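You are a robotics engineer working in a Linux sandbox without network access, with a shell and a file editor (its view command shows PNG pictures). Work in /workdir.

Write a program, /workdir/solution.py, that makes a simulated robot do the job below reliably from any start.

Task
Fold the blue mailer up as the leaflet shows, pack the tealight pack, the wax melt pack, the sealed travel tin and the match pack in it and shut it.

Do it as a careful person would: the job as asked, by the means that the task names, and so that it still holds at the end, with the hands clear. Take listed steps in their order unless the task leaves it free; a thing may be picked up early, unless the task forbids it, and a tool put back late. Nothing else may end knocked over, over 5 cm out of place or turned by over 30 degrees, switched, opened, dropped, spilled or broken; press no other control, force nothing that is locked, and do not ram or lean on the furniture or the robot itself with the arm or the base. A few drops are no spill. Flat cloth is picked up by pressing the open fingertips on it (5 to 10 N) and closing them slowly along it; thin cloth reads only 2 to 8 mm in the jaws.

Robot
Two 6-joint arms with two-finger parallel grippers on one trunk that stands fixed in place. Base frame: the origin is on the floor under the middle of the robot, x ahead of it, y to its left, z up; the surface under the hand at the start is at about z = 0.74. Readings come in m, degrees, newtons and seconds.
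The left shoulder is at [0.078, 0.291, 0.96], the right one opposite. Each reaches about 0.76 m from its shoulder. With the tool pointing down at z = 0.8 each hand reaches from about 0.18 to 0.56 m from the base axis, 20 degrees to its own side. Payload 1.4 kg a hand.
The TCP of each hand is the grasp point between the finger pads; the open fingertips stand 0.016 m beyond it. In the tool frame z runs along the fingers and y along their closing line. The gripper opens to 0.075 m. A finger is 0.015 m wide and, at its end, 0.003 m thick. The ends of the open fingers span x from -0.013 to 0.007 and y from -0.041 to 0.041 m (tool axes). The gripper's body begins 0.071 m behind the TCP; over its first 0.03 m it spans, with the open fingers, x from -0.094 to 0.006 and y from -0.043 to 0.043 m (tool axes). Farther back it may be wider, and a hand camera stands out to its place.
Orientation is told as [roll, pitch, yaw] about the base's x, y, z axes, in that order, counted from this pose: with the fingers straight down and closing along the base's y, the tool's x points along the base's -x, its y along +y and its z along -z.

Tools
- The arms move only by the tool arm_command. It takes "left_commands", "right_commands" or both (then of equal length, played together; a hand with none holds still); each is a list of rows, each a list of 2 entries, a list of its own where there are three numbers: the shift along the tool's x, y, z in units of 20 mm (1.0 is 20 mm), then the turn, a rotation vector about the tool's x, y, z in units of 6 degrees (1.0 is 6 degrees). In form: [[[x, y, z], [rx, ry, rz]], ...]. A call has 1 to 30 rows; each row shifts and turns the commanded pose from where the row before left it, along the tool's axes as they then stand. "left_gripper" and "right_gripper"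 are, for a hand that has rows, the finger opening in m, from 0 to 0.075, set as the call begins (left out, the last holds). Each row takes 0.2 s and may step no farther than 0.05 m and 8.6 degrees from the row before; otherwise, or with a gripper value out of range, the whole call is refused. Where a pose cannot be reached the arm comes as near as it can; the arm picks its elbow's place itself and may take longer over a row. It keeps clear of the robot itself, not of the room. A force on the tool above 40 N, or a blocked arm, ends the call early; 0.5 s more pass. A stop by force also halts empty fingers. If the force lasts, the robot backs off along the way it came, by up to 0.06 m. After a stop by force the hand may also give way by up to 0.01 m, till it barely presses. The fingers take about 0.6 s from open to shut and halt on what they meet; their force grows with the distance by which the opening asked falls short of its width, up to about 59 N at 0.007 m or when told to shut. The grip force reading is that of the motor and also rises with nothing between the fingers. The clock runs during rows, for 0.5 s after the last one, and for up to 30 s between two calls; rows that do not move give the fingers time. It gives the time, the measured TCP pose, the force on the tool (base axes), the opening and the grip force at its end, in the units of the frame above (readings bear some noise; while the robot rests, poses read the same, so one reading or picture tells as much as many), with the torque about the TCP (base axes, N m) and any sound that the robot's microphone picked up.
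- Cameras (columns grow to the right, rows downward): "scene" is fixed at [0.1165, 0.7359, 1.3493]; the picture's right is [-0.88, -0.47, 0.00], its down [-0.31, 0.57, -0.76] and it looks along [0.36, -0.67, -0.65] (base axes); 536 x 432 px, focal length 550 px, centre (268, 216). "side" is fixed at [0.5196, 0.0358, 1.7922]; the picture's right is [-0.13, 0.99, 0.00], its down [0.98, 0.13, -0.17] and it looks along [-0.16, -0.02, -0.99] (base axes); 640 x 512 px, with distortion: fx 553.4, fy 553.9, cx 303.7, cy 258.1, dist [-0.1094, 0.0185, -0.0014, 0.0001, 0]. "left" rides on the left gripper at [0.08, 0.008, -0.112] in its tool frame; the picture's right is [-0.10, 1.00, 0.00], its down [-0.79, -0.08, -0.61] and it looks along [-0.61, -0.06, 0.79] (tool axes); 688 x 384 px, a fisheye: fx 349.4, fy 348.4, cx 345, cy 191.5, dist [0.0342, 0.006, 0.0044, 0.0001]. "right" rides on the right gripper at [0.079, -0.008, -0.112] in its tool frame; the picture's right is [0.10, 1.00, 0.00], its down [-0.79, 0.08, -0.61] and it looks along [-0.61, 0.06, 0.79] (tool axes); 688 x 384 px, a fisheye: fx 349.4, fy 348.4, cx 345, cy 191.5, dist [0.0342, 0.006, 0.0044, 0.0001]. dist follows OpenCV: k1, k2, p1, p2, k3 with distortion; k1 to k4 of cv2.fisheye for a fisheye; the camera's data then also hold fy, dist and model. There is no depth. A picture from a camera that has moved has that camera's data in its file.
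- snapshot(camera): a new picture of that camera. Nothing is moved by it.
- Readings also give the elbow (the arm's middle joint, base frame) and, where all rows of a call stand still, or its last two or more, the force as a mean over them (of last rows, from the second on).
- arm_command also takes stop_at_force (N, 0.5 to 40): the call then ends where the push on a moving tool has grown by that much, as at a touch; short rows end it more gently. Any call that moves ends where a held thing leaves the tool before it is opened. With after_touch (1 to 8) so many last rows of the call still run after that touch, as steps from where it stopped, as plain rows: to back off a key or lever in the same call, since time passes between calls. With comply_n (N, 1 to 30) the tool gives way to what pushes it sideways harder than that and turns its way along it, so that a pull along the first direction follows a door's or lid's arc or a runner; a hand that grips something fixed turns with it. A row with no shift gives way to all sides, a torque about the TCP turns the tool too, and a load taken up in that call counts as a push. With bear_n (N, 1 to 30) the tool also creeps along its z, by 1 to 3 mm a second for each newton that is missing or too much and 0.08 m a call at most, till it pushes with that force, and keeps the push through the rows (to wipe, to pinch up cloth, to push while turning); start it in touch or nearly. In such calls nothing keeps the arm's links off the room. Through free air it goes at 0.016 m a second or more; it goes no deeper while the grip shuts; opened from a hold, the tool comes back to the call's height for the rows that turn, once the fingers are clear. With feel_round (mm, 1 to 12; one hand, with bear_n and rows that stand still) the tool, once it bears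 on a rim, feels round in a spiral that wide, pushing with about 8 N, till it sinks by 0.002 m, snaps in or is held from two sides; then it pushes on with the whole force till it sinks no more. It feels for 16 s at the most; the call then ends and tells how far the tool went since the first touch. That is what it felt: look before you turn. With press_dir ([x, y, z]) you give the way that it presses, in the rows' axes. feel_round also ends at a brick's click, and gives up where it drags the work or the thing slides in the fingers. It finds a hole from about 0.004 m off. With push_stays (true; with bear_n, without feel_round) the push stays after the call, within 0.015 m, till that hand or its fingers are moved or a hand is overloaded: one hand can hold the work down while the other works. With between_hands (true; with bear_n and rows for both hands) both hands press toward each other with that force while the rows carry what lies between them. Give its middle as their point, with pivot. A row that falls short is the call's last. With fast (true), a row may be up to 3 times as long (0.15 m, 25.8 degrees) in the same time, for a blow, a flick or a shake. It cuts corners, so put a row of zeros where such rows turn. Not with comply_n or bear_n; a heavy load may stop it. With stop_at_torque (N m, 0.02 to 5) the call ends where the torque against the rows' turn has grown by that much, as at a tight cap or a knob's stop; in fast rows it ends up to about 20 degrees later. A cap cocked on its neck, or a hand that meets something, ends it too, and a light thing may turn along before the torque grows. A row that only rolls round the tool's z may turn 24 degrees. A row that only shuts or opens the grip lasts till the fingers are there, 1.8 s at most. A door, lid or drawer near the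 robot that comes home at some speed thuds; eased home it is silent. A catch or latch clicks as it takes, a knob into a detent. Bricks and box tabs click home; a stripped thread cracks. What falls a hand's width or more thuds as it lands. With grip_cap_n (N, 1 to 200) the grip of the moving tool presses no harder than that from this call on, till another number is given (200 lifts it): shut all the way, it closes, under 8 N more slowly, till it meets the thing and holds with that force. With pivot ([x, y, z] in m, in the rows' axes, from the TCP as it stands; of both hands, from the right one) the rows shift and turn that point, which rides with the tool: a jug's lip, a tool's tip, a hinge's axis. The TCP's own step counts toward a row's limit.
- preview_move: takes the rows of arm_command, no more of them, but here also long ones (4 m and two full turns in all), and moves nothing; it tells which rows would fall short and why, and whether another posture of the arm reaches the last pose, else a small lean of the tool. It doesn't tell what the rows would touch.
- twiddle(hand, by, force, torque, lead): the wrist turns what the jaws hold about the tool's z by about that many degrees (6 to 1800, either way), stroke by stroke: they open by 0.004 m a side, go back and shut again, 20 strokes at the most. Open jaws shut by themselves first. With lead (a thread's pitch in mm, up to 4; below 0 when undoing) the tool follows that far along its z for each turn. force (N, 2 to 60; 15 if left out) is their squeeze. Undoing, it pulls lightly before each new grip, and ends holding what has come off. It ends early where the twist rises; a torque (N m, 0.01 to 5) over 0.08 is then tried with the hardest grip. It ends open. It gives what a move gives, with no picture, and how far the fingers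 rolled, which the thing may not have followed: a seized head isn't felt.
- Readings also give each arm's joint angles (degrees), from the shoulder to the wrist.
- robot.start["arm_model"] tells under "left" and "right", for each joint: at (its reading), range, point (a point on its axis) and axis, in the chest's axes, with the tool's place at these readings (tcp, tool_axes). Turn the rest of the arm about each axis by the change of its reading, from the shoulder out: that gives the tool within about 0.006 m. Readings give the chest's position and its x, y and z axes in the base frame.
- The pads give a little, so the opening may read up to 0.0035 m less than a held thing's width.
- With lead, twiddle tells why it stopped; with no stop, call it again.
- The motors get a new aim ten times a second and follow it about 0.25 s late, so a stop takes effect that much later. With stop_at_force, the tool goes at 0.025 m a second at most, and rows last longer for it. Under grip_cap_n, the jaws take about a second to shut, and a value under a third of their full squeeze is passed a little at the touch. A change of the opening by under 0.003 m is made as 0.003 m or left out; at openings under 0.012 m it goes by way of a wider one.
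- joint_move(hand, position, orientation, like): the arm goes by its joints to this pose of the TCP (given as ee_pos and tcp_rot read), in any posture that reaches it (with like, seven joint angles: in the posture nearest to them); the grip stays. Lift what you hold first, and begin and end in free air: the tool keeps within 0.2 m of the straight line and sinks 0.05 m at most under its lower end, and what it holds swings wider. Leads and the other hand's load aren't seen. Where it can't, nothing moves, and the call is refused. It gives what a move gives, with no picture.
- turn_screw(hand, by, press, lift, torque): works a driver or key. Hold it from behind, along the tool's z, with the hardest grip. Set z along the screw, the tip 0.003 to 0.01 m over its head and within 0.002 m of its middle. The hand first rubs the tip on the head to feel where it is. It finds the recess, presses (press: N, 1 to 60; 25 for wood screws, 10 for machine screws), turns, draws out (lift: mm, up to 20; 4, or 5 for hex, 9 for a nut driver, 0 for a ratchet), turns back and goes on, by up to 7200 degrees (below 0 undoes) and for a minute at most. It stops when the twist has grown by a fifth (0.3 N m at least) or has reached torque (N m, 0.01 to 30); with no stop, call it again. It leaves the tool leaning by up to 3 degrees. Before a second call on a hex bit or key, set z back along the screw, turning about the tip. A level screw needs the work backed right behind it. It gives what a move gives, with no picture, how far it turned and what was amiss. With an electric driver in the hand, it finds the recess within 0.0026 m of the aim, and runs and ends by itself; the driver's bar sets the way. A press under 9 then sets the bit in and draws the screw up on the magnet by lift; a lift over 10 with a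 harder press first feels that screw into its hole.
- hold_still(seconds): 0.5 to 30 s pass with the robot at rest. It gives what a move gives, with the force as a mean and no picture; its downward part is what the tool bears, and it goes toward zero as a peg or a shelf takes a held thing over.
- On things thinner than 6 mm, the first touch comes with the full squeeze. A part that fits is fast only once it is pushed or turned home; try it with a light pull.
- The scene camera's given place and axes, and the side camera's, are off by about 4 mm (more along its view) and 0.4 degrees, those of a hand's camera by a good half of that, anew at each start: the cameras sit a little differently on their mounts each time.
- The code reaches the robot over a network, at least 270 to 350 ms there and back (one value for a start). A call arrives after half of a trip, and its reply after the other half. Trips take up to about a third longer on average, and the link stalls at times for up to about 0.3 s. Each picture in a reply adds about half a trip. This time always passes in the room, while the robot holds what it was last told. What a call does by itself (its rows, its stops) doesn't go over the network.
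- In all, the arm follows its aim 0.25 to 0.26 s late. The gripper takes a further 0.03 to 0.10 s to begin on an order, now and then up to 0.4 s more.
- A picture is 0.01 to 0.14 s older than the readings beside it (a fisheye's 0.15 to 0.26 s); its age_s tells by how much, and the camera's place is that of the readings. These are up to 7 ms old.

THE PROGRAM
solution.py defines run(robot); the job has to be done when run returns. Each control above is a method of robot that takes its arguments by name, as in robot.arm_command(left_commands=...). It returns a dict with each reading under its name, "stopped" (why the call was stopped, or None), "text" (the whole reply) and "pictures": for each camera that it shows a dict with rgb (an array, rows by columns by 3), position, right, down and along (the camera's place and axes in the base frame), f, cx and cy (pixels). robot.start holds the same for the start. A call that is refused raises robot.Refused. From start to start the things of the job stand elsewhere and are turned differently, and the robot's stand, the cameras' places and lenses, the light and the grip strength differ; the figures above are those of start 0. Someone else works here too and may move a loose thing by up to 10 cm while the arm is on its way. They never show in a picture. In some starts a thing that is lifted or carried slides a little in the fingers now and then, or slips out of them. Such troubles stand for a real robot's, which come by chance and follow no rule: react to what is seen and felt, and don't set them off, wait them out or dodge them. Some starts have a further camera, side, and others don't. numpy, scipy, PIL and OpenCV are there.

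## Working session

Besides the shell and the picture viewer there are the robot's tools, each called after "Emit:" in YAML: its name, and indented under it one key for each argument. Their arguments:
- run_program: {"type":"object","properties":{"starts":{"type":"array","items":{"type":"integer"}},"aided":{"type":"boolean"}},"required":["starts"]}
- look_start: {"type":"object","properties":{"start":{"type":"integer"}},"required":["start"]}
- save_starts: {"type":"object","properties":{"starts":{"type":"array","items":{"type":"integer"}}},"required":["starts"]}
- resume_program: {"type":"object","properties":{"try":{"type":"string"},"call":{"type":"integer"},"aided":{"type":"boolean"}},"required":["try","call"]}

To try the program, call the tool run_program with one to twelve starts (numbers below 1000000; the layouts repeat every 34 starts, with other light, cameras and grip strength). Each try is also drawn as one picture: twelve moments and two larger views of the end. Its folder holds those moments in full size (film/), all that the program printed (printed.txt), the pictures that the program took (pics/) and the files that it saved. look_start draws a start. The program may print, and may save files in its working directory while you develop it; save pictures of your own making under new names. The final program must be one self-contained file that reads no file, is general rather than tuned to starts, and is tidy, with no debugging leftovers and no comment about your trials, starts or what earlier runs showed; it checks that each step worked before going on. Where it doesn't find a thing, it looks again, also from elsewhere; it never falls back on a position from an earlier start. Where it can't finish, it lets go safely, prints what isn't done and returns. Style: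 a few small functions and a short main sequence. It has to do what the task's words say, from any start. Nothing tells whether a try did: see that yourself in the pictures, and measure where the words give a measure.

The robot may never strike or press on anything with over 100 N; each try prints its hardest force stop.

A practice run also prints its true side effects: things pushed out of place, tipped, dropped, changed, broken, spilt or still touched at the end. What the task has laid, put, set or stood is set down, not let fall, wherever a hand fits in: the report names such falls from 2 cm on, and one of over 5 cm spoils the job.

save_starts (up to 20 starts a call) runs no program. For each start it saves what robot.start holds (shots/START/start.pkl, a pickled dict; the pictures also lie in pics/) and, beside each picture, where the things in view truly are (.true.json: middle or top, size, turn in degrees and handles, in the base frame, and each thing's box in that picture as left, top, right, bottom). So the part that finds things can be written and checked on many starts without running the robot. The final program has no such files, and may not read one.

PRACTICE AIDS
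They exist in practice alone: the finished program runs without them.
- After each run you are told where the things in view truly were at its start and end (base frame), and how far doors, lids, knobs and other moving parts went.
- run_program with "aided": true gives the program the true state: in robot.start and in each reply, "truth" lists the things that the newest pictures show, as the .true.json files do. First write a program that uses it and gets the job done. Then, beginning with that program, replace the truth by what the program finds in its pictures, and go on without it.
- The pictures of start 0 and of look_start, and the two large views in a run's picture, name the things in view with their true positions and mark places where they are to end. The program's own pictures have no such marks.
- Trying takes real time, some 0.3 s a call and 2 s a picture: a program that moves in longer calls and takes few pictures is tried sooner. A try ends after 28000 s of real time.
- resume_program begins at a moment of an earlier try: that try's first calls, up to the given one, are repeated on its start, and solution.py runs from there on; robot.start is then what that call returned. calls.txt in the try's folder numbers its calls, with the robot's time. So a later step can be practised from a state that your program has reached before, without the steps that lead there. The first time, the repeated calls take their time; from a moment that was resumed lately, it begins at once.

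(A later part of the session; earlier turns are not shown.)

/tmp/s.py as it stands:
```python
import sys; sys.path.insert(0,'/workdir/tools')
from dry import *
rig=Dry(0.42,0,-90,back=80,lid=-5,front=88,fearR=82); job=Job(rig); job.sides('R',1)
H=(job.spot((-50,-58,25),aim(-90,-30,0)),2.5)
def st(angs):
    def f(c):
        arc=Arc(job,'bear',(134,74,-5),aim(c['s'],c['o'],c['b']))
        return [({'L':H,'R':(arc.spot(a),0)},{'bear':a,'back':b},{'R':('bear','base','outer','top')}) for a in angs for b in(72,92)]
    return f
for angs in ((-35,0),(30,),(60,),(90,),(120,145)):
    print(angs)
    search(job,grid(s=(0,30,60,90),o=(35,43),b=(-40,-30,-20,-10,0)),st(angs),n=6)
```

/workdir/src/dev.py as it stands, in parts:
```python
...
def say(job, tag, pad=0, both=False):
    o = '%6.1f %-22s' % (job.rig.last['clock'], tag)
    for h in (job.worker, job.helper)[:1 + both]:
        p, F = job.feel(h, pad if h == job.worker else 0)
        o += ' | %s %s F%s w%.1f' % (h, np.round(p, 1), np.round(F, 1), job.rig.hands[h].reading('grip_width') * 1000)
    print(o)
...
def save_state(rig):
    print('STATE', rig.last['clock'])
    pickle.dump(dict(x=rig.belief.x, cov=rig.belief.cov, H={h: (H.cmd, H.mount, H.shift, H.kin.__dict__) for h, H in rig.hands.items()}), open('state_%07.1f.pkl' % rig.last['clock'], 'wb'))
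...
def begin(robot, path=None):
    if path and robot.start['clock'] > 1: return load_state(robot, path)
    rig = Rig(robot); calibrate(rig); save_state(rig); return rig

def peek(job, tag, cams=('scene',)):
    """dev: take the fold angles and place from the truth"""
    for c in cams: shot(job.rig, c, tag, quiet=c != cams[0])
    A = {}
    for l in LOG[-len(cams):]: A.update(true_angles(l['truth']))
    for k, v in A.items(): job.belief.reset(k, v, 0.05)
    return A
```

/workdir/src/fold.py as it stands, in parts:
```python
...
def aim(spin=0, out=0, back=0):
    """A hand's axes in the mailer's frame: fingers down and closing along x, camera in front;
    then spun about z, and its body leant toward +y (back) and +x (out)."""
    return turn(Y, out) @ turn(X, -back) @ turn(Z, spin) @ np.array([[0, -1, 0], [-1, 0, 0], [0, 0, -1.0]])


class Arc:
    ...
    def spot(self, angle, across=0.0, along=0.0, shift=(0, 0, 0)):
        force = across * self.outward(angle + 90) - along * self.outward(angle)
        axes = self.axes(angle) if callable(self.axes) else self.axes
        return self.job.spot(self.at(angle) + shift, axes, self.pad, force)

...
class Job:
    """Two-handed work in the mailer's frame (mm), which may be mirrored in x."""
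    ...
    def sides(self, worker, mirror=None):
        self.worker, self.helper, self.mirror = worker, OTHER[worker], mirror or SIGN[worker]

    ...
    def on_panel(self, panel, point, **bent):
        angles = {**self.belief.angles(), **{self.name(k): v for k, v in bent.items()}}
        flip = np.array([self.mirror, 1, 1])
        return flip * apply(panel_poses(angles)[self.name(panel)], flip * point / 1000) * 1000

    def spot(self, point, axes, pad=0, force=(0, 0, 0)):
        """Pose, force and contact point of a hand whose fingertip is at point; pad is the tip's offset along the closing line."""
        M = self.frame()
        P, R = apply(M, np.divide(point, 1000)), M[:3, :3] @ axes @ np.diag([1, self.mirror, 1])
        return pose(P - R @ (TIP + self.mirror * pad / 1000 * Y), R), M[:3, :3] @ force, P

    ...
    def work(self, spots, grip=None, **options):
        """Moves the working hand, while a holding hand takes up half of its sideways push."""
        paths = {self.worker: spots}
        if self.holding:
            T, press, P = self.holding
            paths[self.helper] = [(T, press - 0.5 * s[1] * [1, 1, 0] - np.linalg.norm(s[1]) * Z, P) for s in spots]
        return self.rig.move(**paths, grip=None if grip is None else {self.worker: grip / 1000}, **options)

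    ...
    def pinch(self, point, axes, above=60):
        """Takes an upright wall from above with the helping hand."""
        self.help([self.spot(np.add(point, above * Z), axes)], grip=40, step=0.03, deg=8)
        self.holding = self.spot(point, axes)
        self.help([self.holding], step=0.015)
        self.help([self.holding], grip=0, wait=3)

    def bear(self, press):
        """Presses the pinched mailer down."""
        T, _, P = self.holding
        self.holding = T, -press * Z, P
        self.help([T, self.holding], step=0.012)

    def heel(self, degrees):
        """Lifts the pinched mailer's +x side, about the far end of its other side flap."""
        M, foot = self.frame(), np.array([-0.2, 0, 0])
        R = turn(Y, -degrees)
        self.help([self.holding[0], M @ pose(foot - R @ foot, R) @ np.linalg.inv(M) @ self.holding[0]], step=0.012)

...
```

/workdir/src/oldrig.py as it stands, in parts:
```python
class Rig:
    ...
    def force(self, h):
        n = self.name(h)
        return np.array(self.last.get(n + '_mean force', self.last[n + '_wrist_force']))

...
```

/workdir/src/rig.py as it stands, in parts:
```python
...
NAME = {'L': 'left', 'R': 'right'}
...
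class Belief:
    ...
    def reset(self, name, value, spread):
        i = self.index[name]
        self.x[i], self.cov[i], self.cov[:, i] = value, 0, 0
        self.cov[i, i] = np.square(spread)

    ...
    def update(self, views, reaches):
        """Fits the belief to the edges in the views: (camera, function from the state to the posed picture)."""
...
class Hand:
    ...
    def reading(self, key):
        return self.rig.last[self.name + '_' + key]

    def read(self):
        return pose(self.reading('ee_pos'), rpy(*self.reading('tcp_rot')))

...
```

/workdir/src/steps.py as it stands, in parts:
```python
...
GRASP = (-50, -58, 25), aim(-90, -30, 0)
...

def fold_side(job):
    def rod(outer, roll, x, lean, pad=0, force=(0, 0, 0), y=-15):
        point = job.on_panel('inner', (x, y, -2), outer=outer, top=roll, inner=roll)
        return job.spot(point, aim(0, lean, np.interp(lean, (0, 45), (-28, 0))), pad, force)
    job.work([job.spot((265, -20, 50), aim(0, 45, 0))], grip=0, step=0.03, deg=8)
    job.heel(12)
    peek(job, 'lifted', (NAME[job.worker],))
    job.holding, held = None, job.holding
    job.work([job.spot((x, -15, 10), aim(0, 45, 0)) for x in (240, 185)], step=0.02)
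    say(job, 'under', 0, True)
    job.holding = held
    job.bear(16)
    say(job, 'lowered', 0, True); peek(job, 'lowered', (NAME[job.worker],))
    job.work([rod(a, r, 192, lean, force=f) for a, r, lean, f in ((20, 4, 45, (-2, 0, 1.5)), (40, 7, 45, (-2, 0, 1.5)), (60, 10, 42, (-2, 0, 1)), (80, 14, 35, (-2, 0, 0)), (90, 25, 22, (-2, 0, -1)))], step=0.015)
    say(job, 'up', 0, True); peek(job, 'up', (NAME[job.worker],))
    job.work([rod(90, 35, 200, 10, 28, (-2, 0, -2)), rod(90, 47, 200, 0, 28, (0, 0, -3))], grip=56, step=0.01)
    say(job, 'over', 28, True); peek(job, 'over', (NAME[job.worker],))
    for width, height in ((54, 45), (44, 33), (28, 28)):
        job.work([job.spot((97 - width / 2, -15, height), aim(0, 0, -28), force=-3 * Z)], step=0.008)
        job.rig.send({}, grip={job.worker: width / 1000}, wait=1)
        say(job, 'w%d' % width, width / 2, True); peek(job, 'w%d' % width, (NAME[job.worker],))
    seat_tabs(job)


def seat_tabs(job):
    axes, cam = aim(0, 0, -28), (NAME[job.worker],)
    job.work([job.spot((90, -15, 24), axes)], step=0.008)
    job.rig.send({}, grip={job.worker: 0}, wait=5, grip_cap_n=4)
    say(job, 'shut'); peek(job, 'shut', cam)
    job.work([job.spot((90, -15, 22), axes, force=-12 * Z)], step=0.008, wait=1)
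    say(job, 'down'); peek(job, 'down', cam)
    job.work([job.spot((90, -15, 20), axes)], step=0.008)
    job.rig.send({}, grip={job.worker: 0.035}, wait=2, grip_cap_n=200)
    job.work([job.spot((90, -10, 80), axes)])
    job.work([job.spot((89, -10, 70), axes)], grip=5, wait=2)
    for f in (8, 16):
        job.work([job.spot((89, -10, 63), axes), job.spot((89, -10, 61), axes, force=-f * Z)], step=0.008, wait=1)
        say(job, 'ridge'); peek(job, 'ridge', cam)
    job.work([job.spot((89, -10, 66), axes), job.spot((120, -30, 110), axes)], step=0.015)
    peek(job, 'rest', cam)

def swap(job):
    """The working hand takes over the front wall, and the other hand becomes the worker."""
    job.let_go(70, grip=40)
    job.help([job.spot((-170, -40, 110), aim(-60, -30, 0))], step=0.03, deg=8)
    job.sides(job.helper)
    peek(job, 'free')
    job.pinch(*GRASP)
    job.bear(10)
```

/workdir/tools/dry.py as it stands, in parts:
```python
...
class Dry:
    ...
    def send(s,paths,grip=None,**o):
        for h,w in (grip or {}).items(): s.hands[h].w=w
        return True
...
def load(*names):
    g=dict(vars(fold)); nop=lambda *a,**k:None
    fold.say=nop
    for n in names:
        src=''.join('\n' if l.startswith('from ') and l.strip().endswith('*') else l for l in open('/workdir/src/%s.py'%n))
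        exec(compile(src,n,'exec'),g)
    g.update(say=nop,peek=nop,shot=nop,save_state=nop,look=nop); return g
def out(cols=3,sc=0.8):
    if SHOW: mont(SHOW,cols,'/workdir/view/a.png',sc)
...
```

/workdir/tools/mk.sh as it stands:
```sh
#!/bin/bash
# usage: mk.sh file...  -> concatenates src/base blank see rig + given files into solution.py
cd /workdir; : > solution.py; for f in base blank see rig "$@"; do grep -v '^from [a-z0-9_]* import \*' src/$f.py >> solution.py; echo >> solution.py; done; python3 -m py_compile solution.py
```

View /workdir/view/a.png

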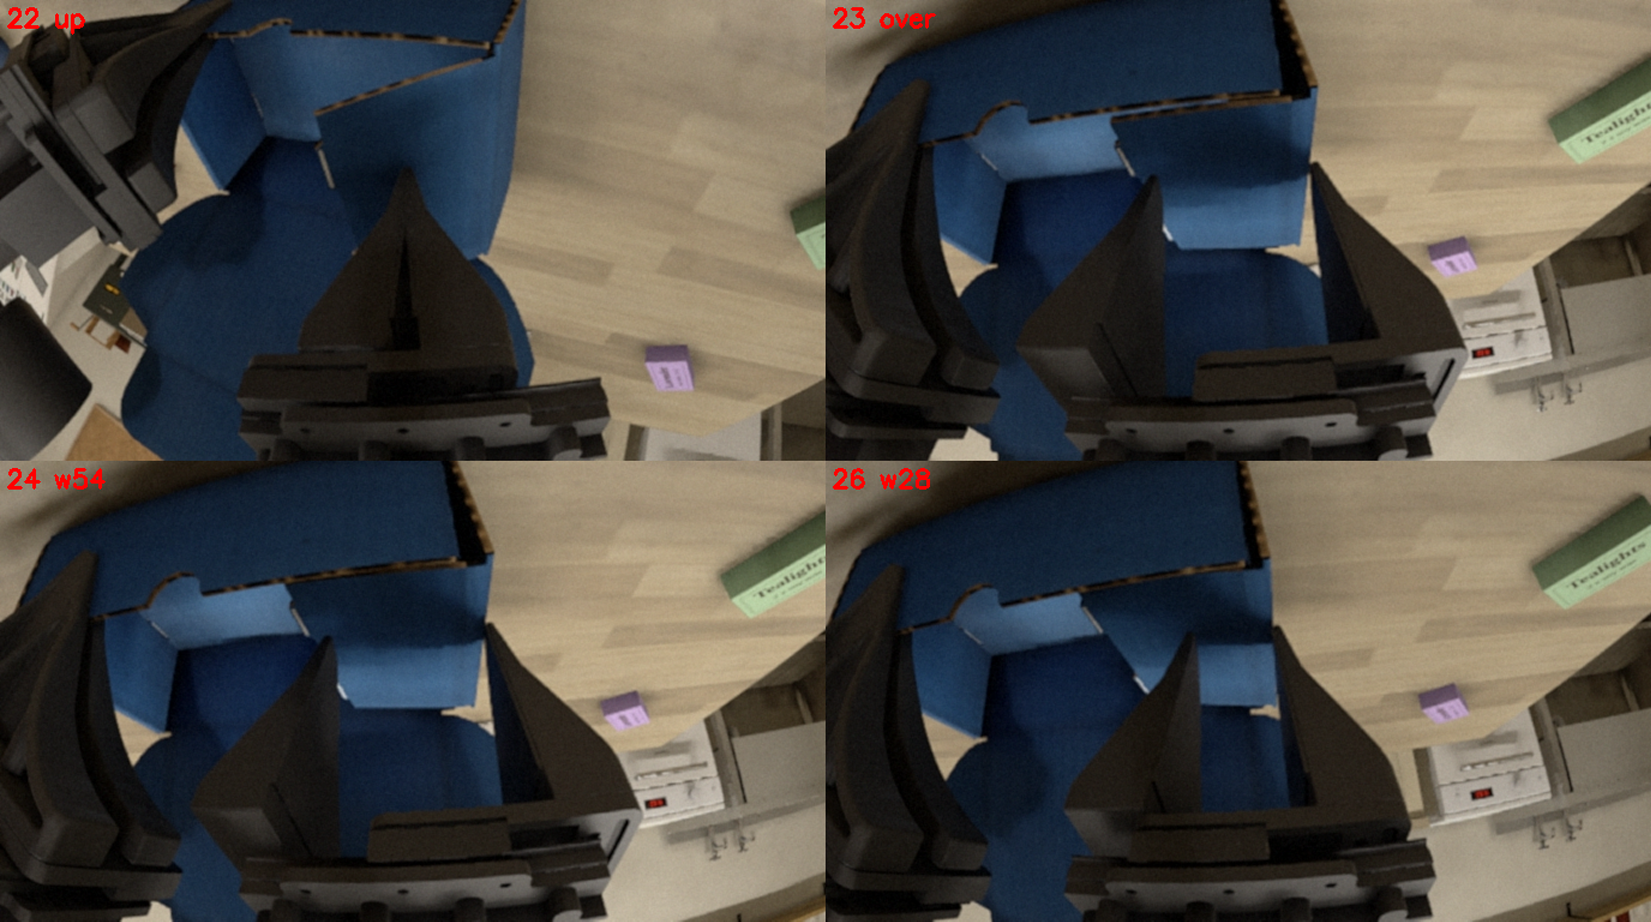

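```bash
cd /workdir
grep -n ' 334\.\| 333\.' runs/037_start14/calls.txt
python3 - <<'EOF'
s=open('src/steps.py').read()
a=s.index("def fold_side"); b=s.index("def swap")
s=s[:a]+'''def fold_side(job):
    cam, width = (NAME[job.worker],), 46

    def finger(x, z, lean, pad=0, force=(0, 0)):
        return job.spot((x, -15, z), aim(0, lean, np.interp(lean, (0, 45), (-28, 0))), pad, (force[0], 0, force[1]))

    def under(outer, roll, reach, *rest):
        return finger(*job.on_panel('inner', (reach, 0, -2), outer=outer, top=roll, inner=roll)[::2], *rest)
    job.work([finger(265, 50, 45)], grip=0, step=0.03, deg=8)
    job.heel(12)
    job.holding, held = None, job.holding
    job.work([finger(240, 10, 45), finger(185, 10, 45)], step=0.02)
    job.holding = held
    job.bear(16)
    peek(job, 'lowered', cam)
    job.work([under(20, 4, 192, 45, 0, (-2, 1.5)), under(40, 7, 192, 45, 0, (-2, 1.5))], step=0.015)
    job.work([under(*stage, width / 2, force) for *stage, force in ((55, 10, 194, 42, (-2, 1)), (80, 14, 194, 35, (-2, 0)), (90, 25, 192, 30, (-2, -1)), (90, 37, 190, 28, (-1, -2)))], grip=width, step=0.015)
    say(job, 'up', width / 2, True); peek(job, 'up', cam)
    job.work([finger(x, z, lean, width / 2, (0, -3)) for x, z, lean in ((55, 63, 28), (53, 50, 15))], step=0.008)
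    say(job, 'over', width / 2, True); peek(job, 'over', cam)
    job.work([finger(x, z, lean, width / 2, (0, -3)) for x, z, lean in ((52, 38, 5), (52, 30, 0))], step=0.008)
    say(job, 'down', width / 2, True); peek(job, 'down', cam)
    job.rig.send({}, grip={job.worker: 0.028}, wait=1)
    job.work([finger(83, 28, 0, 0, (0, -1))], step=0.008)
    say(job, 'w28', 14, True); peek(job, 'w28', cam)
    job.rig.send({}, grip={job.worker: 0.014}, wait=1)
    job.work([finger(90, 27, 0)], step=0.008)
    say(job, 'w14', 7, True); peek(job, 'w14', cam)
    job.rig.send({}, grip={job.worker: 0}, wait=4, grip_cap_n=4)
    say(job, 'shut'); peek(job, 'shut', cam)
    job.work([finger(90, 25, 0, 0, (0, -12))], step=0.008, wait=1)
    say(job, 'pushed'); peek(job, 'pushed', cam)
    job.work([finger(90, 22, 0)], step=0.008)
    job.rig.send({}, grip={job.worker: 0.035}, wait=2, grip_cap_n=200)
    job.work([finger(90, 80, 0), finger(120, 110, 10)])
    peek(job, 'rest', cam)


'''+s[b:]
open('src/steps.py','w').write(s)
EOF
cat > src/e1.py <<'EOF'
def run(robot):
    rig = begin(robot, '/workdir/runs/037_start14/state_00334.1.pkl'); job = Job(rig); job.sides('L')
    job.belief.reset('place', [0.435, 0.002, -np.pi / 2], 0.001)
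    job.holding = job.spot(*GRASP, force=-12 * Z)
    stage(job)

def stage(job):
    fold_side(job); save_state(job.rig)
EOF
cat > /tmp/d.py <<'EOF'
import sys; sys.path.insert(0,'/workdir/tools')
from dry import *
g=load('steps','e1'); rig=Dry(0.426,0.002,-90,back=89,lid=-5,bearL=85,fearL=85,bearR=90,fearR=90,front=90,outerR=90,topR=80,innerR=100); job=Job(rig); job.sides('L'); rig.draw={}
g.update(say=lambda *a:0)
rig.on=False; job.pinch(*g['GRASP']); job.work([job.spot((120,10,100),aim(90,22,-15))],grip=0); rig.on=True; rig.n=0
g['stage'](job); out()
EOF
python3 /tmp/d.py | sed 's/ R [a-zA-Z]*:f=[0-9]*(@0)//g' | grep -v '^ *[0-9]* [a-z_]*:[0-9]* *$'; tools/mk.sh dev fold steps e1
```

```text
193:193 334.1 s arm_command
194:194 334.4 s snapshot
195:195 334.8 s snapshot
 3 fold_side:130 L innerL:f=5(@1)
 6 fold_side:135 L fearL:f=5(@3) L lid:rail=11(@3) L wingL:rail=7(@3)
 7 fold_side:137 L bearL:f=11(@0) L fearL:f=0(@0) L lid:rail=7(@0) L wingL:rail=5(@0)
 8 fold_side:139 L bearL:f=11(@0) L fearL:f=2(@0) LR=37(f-1/rail@1)
 9 fold_side:142 L bearL:f=10(@0) L fearL:f=1(@0) LR=48(j6/j6@0)
10 fold_side:145 L bearL:f=10(@0) L fearL:f=1(@0)
11 fold_side:149 L bearL:f=9(@0) L fearL:f=0(@0)
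12 fold_side:151 L bearL:f=8(@0) L fearL:f=0(@0)
```

```bash
cd /workdir; sed -i 's/np.interp(lean, (0, 45), (-28, 0))/np.interp(lean, (0, 30, 45), (-28, -25, 0))/' src/steps.py; python3 /tmp/d.py | sed 's/ R [a-zA-Z]*:f=[0-9]*(@0)//g' | grep -v '^ *[0-9]* [a-z_]*:[0-9]* *$'; tools/mk.sh dev fold steps e1
```

```text
 3 fold_side:130 L innerL:f=5(@1)
 6 fold_side:135 L fearL:f=4(@3)
 7 fold_side:137 L fearL:f=0(@0)
 8 fold_side:139 L bearL:f=11(@1) L fearL:f=2(@0) LR=37(f-1/rail@1)
 9 fold_side:142 L bearL:f=10(@0) L fearL:f=1(@0) LR=48(j6/j6@0)
10 fold_side:145 L bearL:f=10(@0) L fearL:f=1(@0)
11 fold_side:149 L bearL:f=9(@0) L fearL:f=0(@0)
12 fold_side:151 L bearL:f=8(@0) L fearL:f=0(@0)
```

Emit:
resume_program:
  try: "037_start14"
  call: 195
  aided: true

```text
start 14: the program ran to its end; ended at 375 s after 26 calls; force stops 0; side effects: sampler box front is still touched; picture: runs/038_start14/film.png
truly, at the start (base frame, m): blue mailer middle [0.435, -0.082, 0.741], turned 2.0 degrees; tealight pack middle [0.445, 0.307, 0.749], turned 145.0 degrees; blue mailer inside top [0.435, -0.078, 0.743], turned 2.0 degrees; wax melt pack middle [0.692, 0.286, 0.749], turned -147.0 degrees; sealed travel tin middle [0.583, -0.344, 0.75], turned 106.0 degrees; match pack middle [0.487, -0.296, 0.748], turned 131.0 degrees; blue votive cup middle [0.39, -0.51, 0.766], turned -90.0 degrees; green votive cup middle [0.39, -0.61, 0.766], turned -90.0 degrees; white votive cup middle [0.49, -0.51, 0.766], turned -90.0 degrees; red votive cup middle [0.49, -0.61, 0.766], turned -90.0 degrees; blue mailer left lid wing middle [0.325, 0.09, 0.741], turned to 0.0 degrees (shut 90.0, open 0.0); blue mailer left back ear middle [0.316, 0.001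, 0.741], turned to 0.0 degrees (shut 90.0, open 0.0); blue mailer lid middle [0.429, 0.093, 0.741], turned to -0.0 degrees (shut 90.0, open 0.0); blue mailer left inner wall middle [0.249, -0.089, 0.741], turned to -0.0 degrees (shut 90.0, open 0.0); blue mailer left wall top middle [0.281, -0.088, 0.741], turned to -0.0 degrees (shut 90.0, open 0.0); blue mailer tuck flap middle [0.426, 0.175, 0.741], turned to -0.0 degrees (shut 90.0, open 0.0)
truly, at the end (base frame, m): blue mailer middle [0.442, -0.001, 0.742], turned -90.0 degrees; tealight pack middle [0.445, 0.307, 0.749], turned 145.0 degrees; blue mailer inside top [0.446, -0.001, 0.743], turned -90.0 degrees; wax melt pack middle [0.692, 0.286, 0.749], turned -147.0 degrees; sealed travel tin middle [0.583, -0.344, 0.75], turned 106.0 degrees; match pack middle [0.56, -0.277, 0.748], turned 130.0 degrees; blue mailer front wall middle [0.383, 0.0, 0.77], turned to 90.2 degrees (shut 90.0, open 0.0); blue mailer left inner wall middle [0.442, 0.1, 0.805], turned to 46.9 degrees (shut 90.0, open 0.0); blue mailer right inner wall middle [0.441, -0.087, 0.772], turned to 98.9 degrees (shut 90.0, open 0.0); blue mailer right outer wall middle [0.441, -0.094, 0.771], turned to 89.6 degrees (shut 90.0, open 0.0); blue mailer right wall top middle [0.441, -0.091, 0.8], turned to 80.3 degrees (shut 90.0, open 0.0); blue mailer left wall top middle [0.442, 0.127, 0.79], turned to 57.6 degrees (shut 90.0, open 0.0); blue mailer left lid wing middle [0.508, 0.102, 0.858], turned to 0.0 degrees (shut 90.0, open 0.0); blue mailer left front ear middle [0.409, 0.091, 0.769], turned to 87.1 degrees (shut 90.0, open 0.0); blue mailer left outer wall middle [0.442, 0.111, 0.764], turned to 51.7 degrees (shut 90.0, open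 0.0); blue mailer left back ear middle [0.475, 0.091, 0.77], turned to 86.3 degrees (shut 90.0, open 0.0)
truly, parts that move: blue mailer left lid wing turns from 90 (shut) to 0 (open) degrees: 0 at the start, 0 to 0 on the way, 0 at the end; blue mailer left back ear turns from 90 (shut) to 0 (open) degrees: 0 at the start, -11.8 to 153.8 on the way, 86.3 at the end; blue mailer lid turns from 90 (shut) to 0 (open) degrees: -0 at the start, -5.3 to -0 on the way, -5.3 at the end; blue mailer left inner wall turns from 90 (shut) to 0 (open) degrees: -0 at the start, -0 to 82.7 on the way, 46.9 at the end; blue mailer left wall top turns from 90 (shut) to 0 (open) degrees: -0 at the start, -0 to 99.5 on the way, 57.6 at the end; blue mailer tuck flap turns from 90 (shut) to 0 (open) degrees: -0 at the start, -0 to -0 on the way, -0 at the end; blue mailer right wall top turns from 90 (shut) to 0 (open) degrees: 69.6 at the start, 68.6 to 80.3 on the way, 80.3 at the end; blue mailer front wall turns from 90 (shut) to 0 (open) degrees: 89.9 at the start, 89.9 to 90.8 on the way, 90.2 at the end
  #1 lowered M[441  -1 742] y-90.0 t0 innerL=8 fearR=90 topL=9 front=90 innerR=99 outerR=90 topR=80 outerL=16 fearL=86 bearL=82
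 351.0 up                     | L [ 58.8 -13.8  78.1] F[-1.3  0.6 -2.8] w46.4 | R [-51.9 -59.8  25.9] F[  1.5   1.7 -19.2] w2.3
  #2 up M[441  -1 742] y-90.0 t0 topL=57 innerL=13 fearR=90 fearL=90 outerL=90 front=90 innerR=99 outerR=90 topR=80 bearL=90
 353.5 over                   | L [ 54.7 -14.   50.5] F[-0.4  0.5 -3.8] w46.0 | R [-51.9 -60.9  26.1] F[  1.2   1.9 -20.3] w2.3
  #3 over M[441  -1 741] y-90.0 t0 topL=99 fearL=90 innerL=12 outerL=90 fearR=90 front=90 bearL=90 innerR=99 outerR=90 topR=80
 355.4 down                   | L [ 49.3 -13.   31.2] F[ 0.9  0.3 -2.8] w46.4 | R [-52.  -60.8  26.1] F[  1.2   1.9 -20.3] w2.3
  #4 down M[441  -1 741] y-90.0 t0 innerL=31 fearL=90 topL=100 outerL=90 fearR=90 front=90 bearL=90 innerR=99 outerR=90 topR=80
 358.9 w28                    | L [ 67.2 -12.   29.4] F[-0.3  0.  -1.3] w27.4 | R [-52.1 -60.9  26.1] F[  1.2   1.7 -18.4] w2.3
  #5 w28 M[441  -1 741] y-90.0 t0 fearL=90 innerL=52 outerL=90 topL=99 fearR=90 bearL=90 front=90 innerR=99 outerR=90 topR=80
 362.3 w14                    | L [ 78.4 -12.6  29.6] F[ 0.6  0.7 -0.6] w17.1 | R [-52.1 -60.   26.2] F[  1.2   1.7 -17.4] w2.3
  #6 w14 M[442  -1 742] y-90.0 t0 fearL=90 innerL=83 outerL=90 topL=83 fearR=90 bearL=90 front=90 innerR=99 outerR=90 topR=80
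 364.6 shut                   | L [ 85.7 -12.5  29.5] F[ 0.5  0.6 -0.6] w17.9
  #7 shut M[442  -1 741] y-90.0 t0 fearL=90 innerL=82 outerL=89 topL=84 fearR=90 bearL=90 front=90 innerR=99 outerR=90 topR=80
 367.9 pushed                 | L [ 84.5 -13.   29.6] F[  0.1   1.5 -14. ] w17.9
  #8 pushed M[442  -1 741] y-90.0 t0 fearL=90 innerL=81 outerL=89 topL=84 fearR=90 bearL=90 front=90 innerR=99 outerR=90 topR=80
  #9 rest M[442  -1 742] y-90.0 t0 fearR=90 front=90 innerL=47 innerR=99 outerR=90 topR=80 topL=58 fearL=87 outerL=52
STATE 374.8
```

```bash
cd /workdir; python3 - <<'EOF'
s=open('src/steps.py').read()
a=s.index("    job.work([finger(83, 28, 0, 0, (0, -1))]"); b=s.index("    say(job, 'pushed'); peek(job, 'pushed', cam)")
s=s[:a]+'''    job.work([finger(83, 22, 0)], step=0.008)
    say(job, 'w28', 14, True); peek(job, 'w28', cam)
    job.rig.send({}, grip={job.worker: 0}, wait=3)
    say(job, 'shut'); peek(job, 'shut', cam)
    job.work([finger(90, 22, 0)], grip=0, wait=2, grip_cap_n=4)
    say(job, 'eased %.1f' % job.rig.hands[job.worker].reading('finger_force')); peek(job, 'eased', cam)
    job.work([finger(90, 22, 0, 0, (0, -12))], step=0.008, wait=1)
'''+s[b:]
open('src/steps.py','w').write(s)
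EOF
tools/mk.sh dev fold steps e1
```

```text
(no output)
```

Emit:
resume_program:
  try: "037_start14"
  call: 195
  aided: true

```text
start 14: the program ran to its end; ended at 374 s after 25 calls; force stops 0; side effects: sampler box front is still touched; sampler box right inner is still touched; picture: runs/039_start14/film.png
truly, at the start (base frame, m): blue mailer middle [0.435, -0.082, 0.741], turned 2.0 degrees; tealight pack middle [0.445, 0.307, 0.749], turned 145.0 degrees; blue mailer inside top [0.435, -0.078, 0.743], turned 2.0 degrees; wax melt pack middle [0.692, 0.286, 0.749], turned -147.0 degrees; sealed travel tin middle [0.583, -0.344, 0.75], turned 106.0 degrees; match pack middle [0.487, -0.296, 0.748], turned 131.0 degrees; blue votive cup middle [0.39, -0.51, 0.766], turned -90.0 degrees; green votive cup middle [0.39, -0.61, 0.766], turned -90.0 degrees; white votive cup middle [0.49, -0.51, 0.766], turned -90.0 degrees; red votive cup middle [0.49, -0.61, 0.766], turned -90.0 degrees; blue mailer left lid wing middle [0.325, 0.09, 0.741], turned to 0.0 degrees (shut 90.0, open 0.0); blue mailer left back ear middle [0.316, 0.001, 0.741], turned to 0.0 degrees (shut 90.0, open 0.0); blue mailer lid middle [0.429, 0.093, 0.741], turned to -0.0 degrees (shut 90.0, open 0.0); blue mailer left inner wall middle [0.249, -0.089, 0.741], turned to -0.0 degrees (shut 90.0, open 0.0); blue mailer left wall top middle [0.281, -0.088, 0.741], turned to -0.0 degrees (shut 90.0, open 0.0); blue mailer tuck flap middle [0.426, 0.175, 0.741], turned to -0.0 degrees (shut 90.0, open 0.0)
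truly, at the end (base frame, m): blue mailer middle [0.439, -0.003, 0.742], turned -90.0 degrees; tealight pack middle [0.445, 0.307, 0.749], turned 145.0 degrees; blue mailer inside top [0.443, -0.003, 0.744], turned -90.0 degrees; wax melt pack middle [0.692, 0.286, 0.749], turned -147.0 degrees; sealed travel tin middle [0.583, -0.344, 0.75], turned 106.0 degrees; match pack middle [0.56, -0.277, 0.748], turned 130.0 degrees; blue mailer front wall middle [0.38, -0.003, 0.77], turned to 90.1 degrees (shut 90.0, open 0.0); blue mailer right inner wall middle [0.439, -0.089, 0.773], turned to 98.9 degrees (shut 90.0, open 0.0); blue mailer left inner wall middle [0.439, 0.097, 0.803], turned to 52.7 degrees (shut 90.0, open 0.0); blue mailer right outer wall middle [0.439, -0.096, 0.771], turned to 89.6 degrees (shut 90.0, open 0.0); blue mailer left wall top middle [0.439, 0.125, 0.792], turned to 57.7 degrees (shut 90.0, open 0.0); blue mailer right wall top middle [0.439, -0.093, 0.801], turned to 80.3 degrees (shut 90.0, open 0.0); blue mailer left lid wing middle [0.504, 0.101, 0.859], turned to 0.0 degrees (shut 90.0, open 0.0); blue mailer left front ear middle [0.406, 0.089, 0.77], turned to 86.9 degrees (shut 90.0, open 0.0); blue mailer left outer wall middle [0.439, 0.109, 0.766], turned to 51.8 degrees (shut 90.0, open 0.0); blue mailer left back ear middle [0.472, 0.089, 0.771], turned to 86.3 degrees (shut 90.0, open 0.0)
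truly, parts that move: blue mailer left lid wing turns from 90 (shut) to 0 (open) degrees: 0 at the start, 0 to 0 on the way, 0 at the end; blue mailer left back ear turns from 90 (shut) to 0 (open) degrees: 0 at the start, 0 to 90 on the way, 86.3 at the end; blue mailer lid turns from 90 (shut) to 0 (open) degrees: -0 at the start, -5.3 to -0 on the way, -5.3 at the end; blue mailer left inner wall turns from 90 (shut) to 0 (open) degrees: -0 at the start, -0 to 91.2 on the way, 52.7 at the end; blue mailer left wall top turns from 90 (shut) to 0 (open) degrees: -0 at the start, -0 to 99.5 on the way, 57.7 at the end; blue mailer tuck flap turns from 90 (shut) to 0 (open) degrees: -0 at the start, -0 to -0 on the way, -0 at the end; blue mailer front wall turns from 90 (shut) to 0 (open) degrees: 90 at the start, 90 to 90.8 on the way, 90.1 at the end; blue mailer right inner wall turns from 90 (shut) to 0 (open) degrees: 98.9 at the start, 98.9 to 98.9 on the way, 98.9 at the end
  #1 lowered M[441  -1 742] y-90.0 t0 innerL=8 topL=9 front=90 innerR=99 outerR=90 topR=80 outerL=15 fearL=86 bearL=82 back=90
 351.0 up                     | L [ 59.9 -13.4  78.8] F[-2.1  1.3 -3.7] w46.4 | R [-52.4 -59.6  26.5] F[  1.7   1.7 -19.7] w2.3
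  #2 up M[441  -1 742] y-90.0 t0 topL=56 innerL=13 fearL=90 outerL=90 front=90 innerR=99 outerR=90 topR=80 bearL=90
 353.5 over                   | L [ 54.3 -13.8  50.4] F[ 0.   0.4 -3.5] w46.0 | R [-53.  -60.2  25.9] F[  1.2   1.8 -20.3] w2.3
  #3 over M[441  -1 741] y-90.0 t0 topL=99 fearL=90 innerL=12 outerL=90 front=90 bearL=90 innerR=99 outerR=90 topR=80
 355.4 down                   | L [ 48.1 -13.3  32.8] F[ 1.   0.4 -3.3] w46.4 | R [-53.  -60.2  25.9] F[  1.2   1.8 -20.3] w2.3
  #4 down M[441  -1 741] y-90.0 t0 innerL=30 fearL=90 topL=100 outerL=90 front=90 bearL=90 innerR=99 outerR=90 topR=80 back=89
 359.3 w28                    | L [ 68.1 -11.5  28.1] F[-0.7  1.3 -3.1] w26.6 | R [-52.9 -60.   26.4] F[  1.2   1.6 -17.5] w2.3
  #5 w28 M[441  -1 741] y-90.0 t0 fearL=90 innerL=55 outerL=90 topL=99 bearL=90 front=90 innerR=99 outerR=90 topR=80 back=89
 361.5 shut                   | L [ 83.9 -11.8  27.5] F[-0.3  1.4 -2.7] w18.6
  #6 shut M[442  -1 741] y-90.0 t0 fearL=90 innerL=79 outerL=90 topL=85 bearL=90 front=90 innerR=99 outerR=90 topR=80 back=89
 363.9 eased 3.9              | L [ 85.1 -11.6  28.1] F[ 0.4  1.6 -2.6] w16.0
  #7 eased M[442  -2 741] y-91.0 t0 fearL=90 innerL=91 outerL=89 topL=78 bearL=90 front=90 innerR=99 outerR=90 topR=80
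 366.9 pushed                 | L [ 84.  -12.8  25.7] F[  0.3   1.1 -13.3] w16.3
  #8 pushed M[441  -3 741] y-91.0 t0 fearL=90 innerL=91 outerL=89 topL=78 bearL=90 front=90 innerR=99 outerR=90 topR=80
  #9 rest M[439  -3 742] y-90.0 t1 front=90 innerR=99 innerL=53 outerR=90 topL=58 topR=80 fearL=87 outerL=52 bearL=86
STATE 373.5
```

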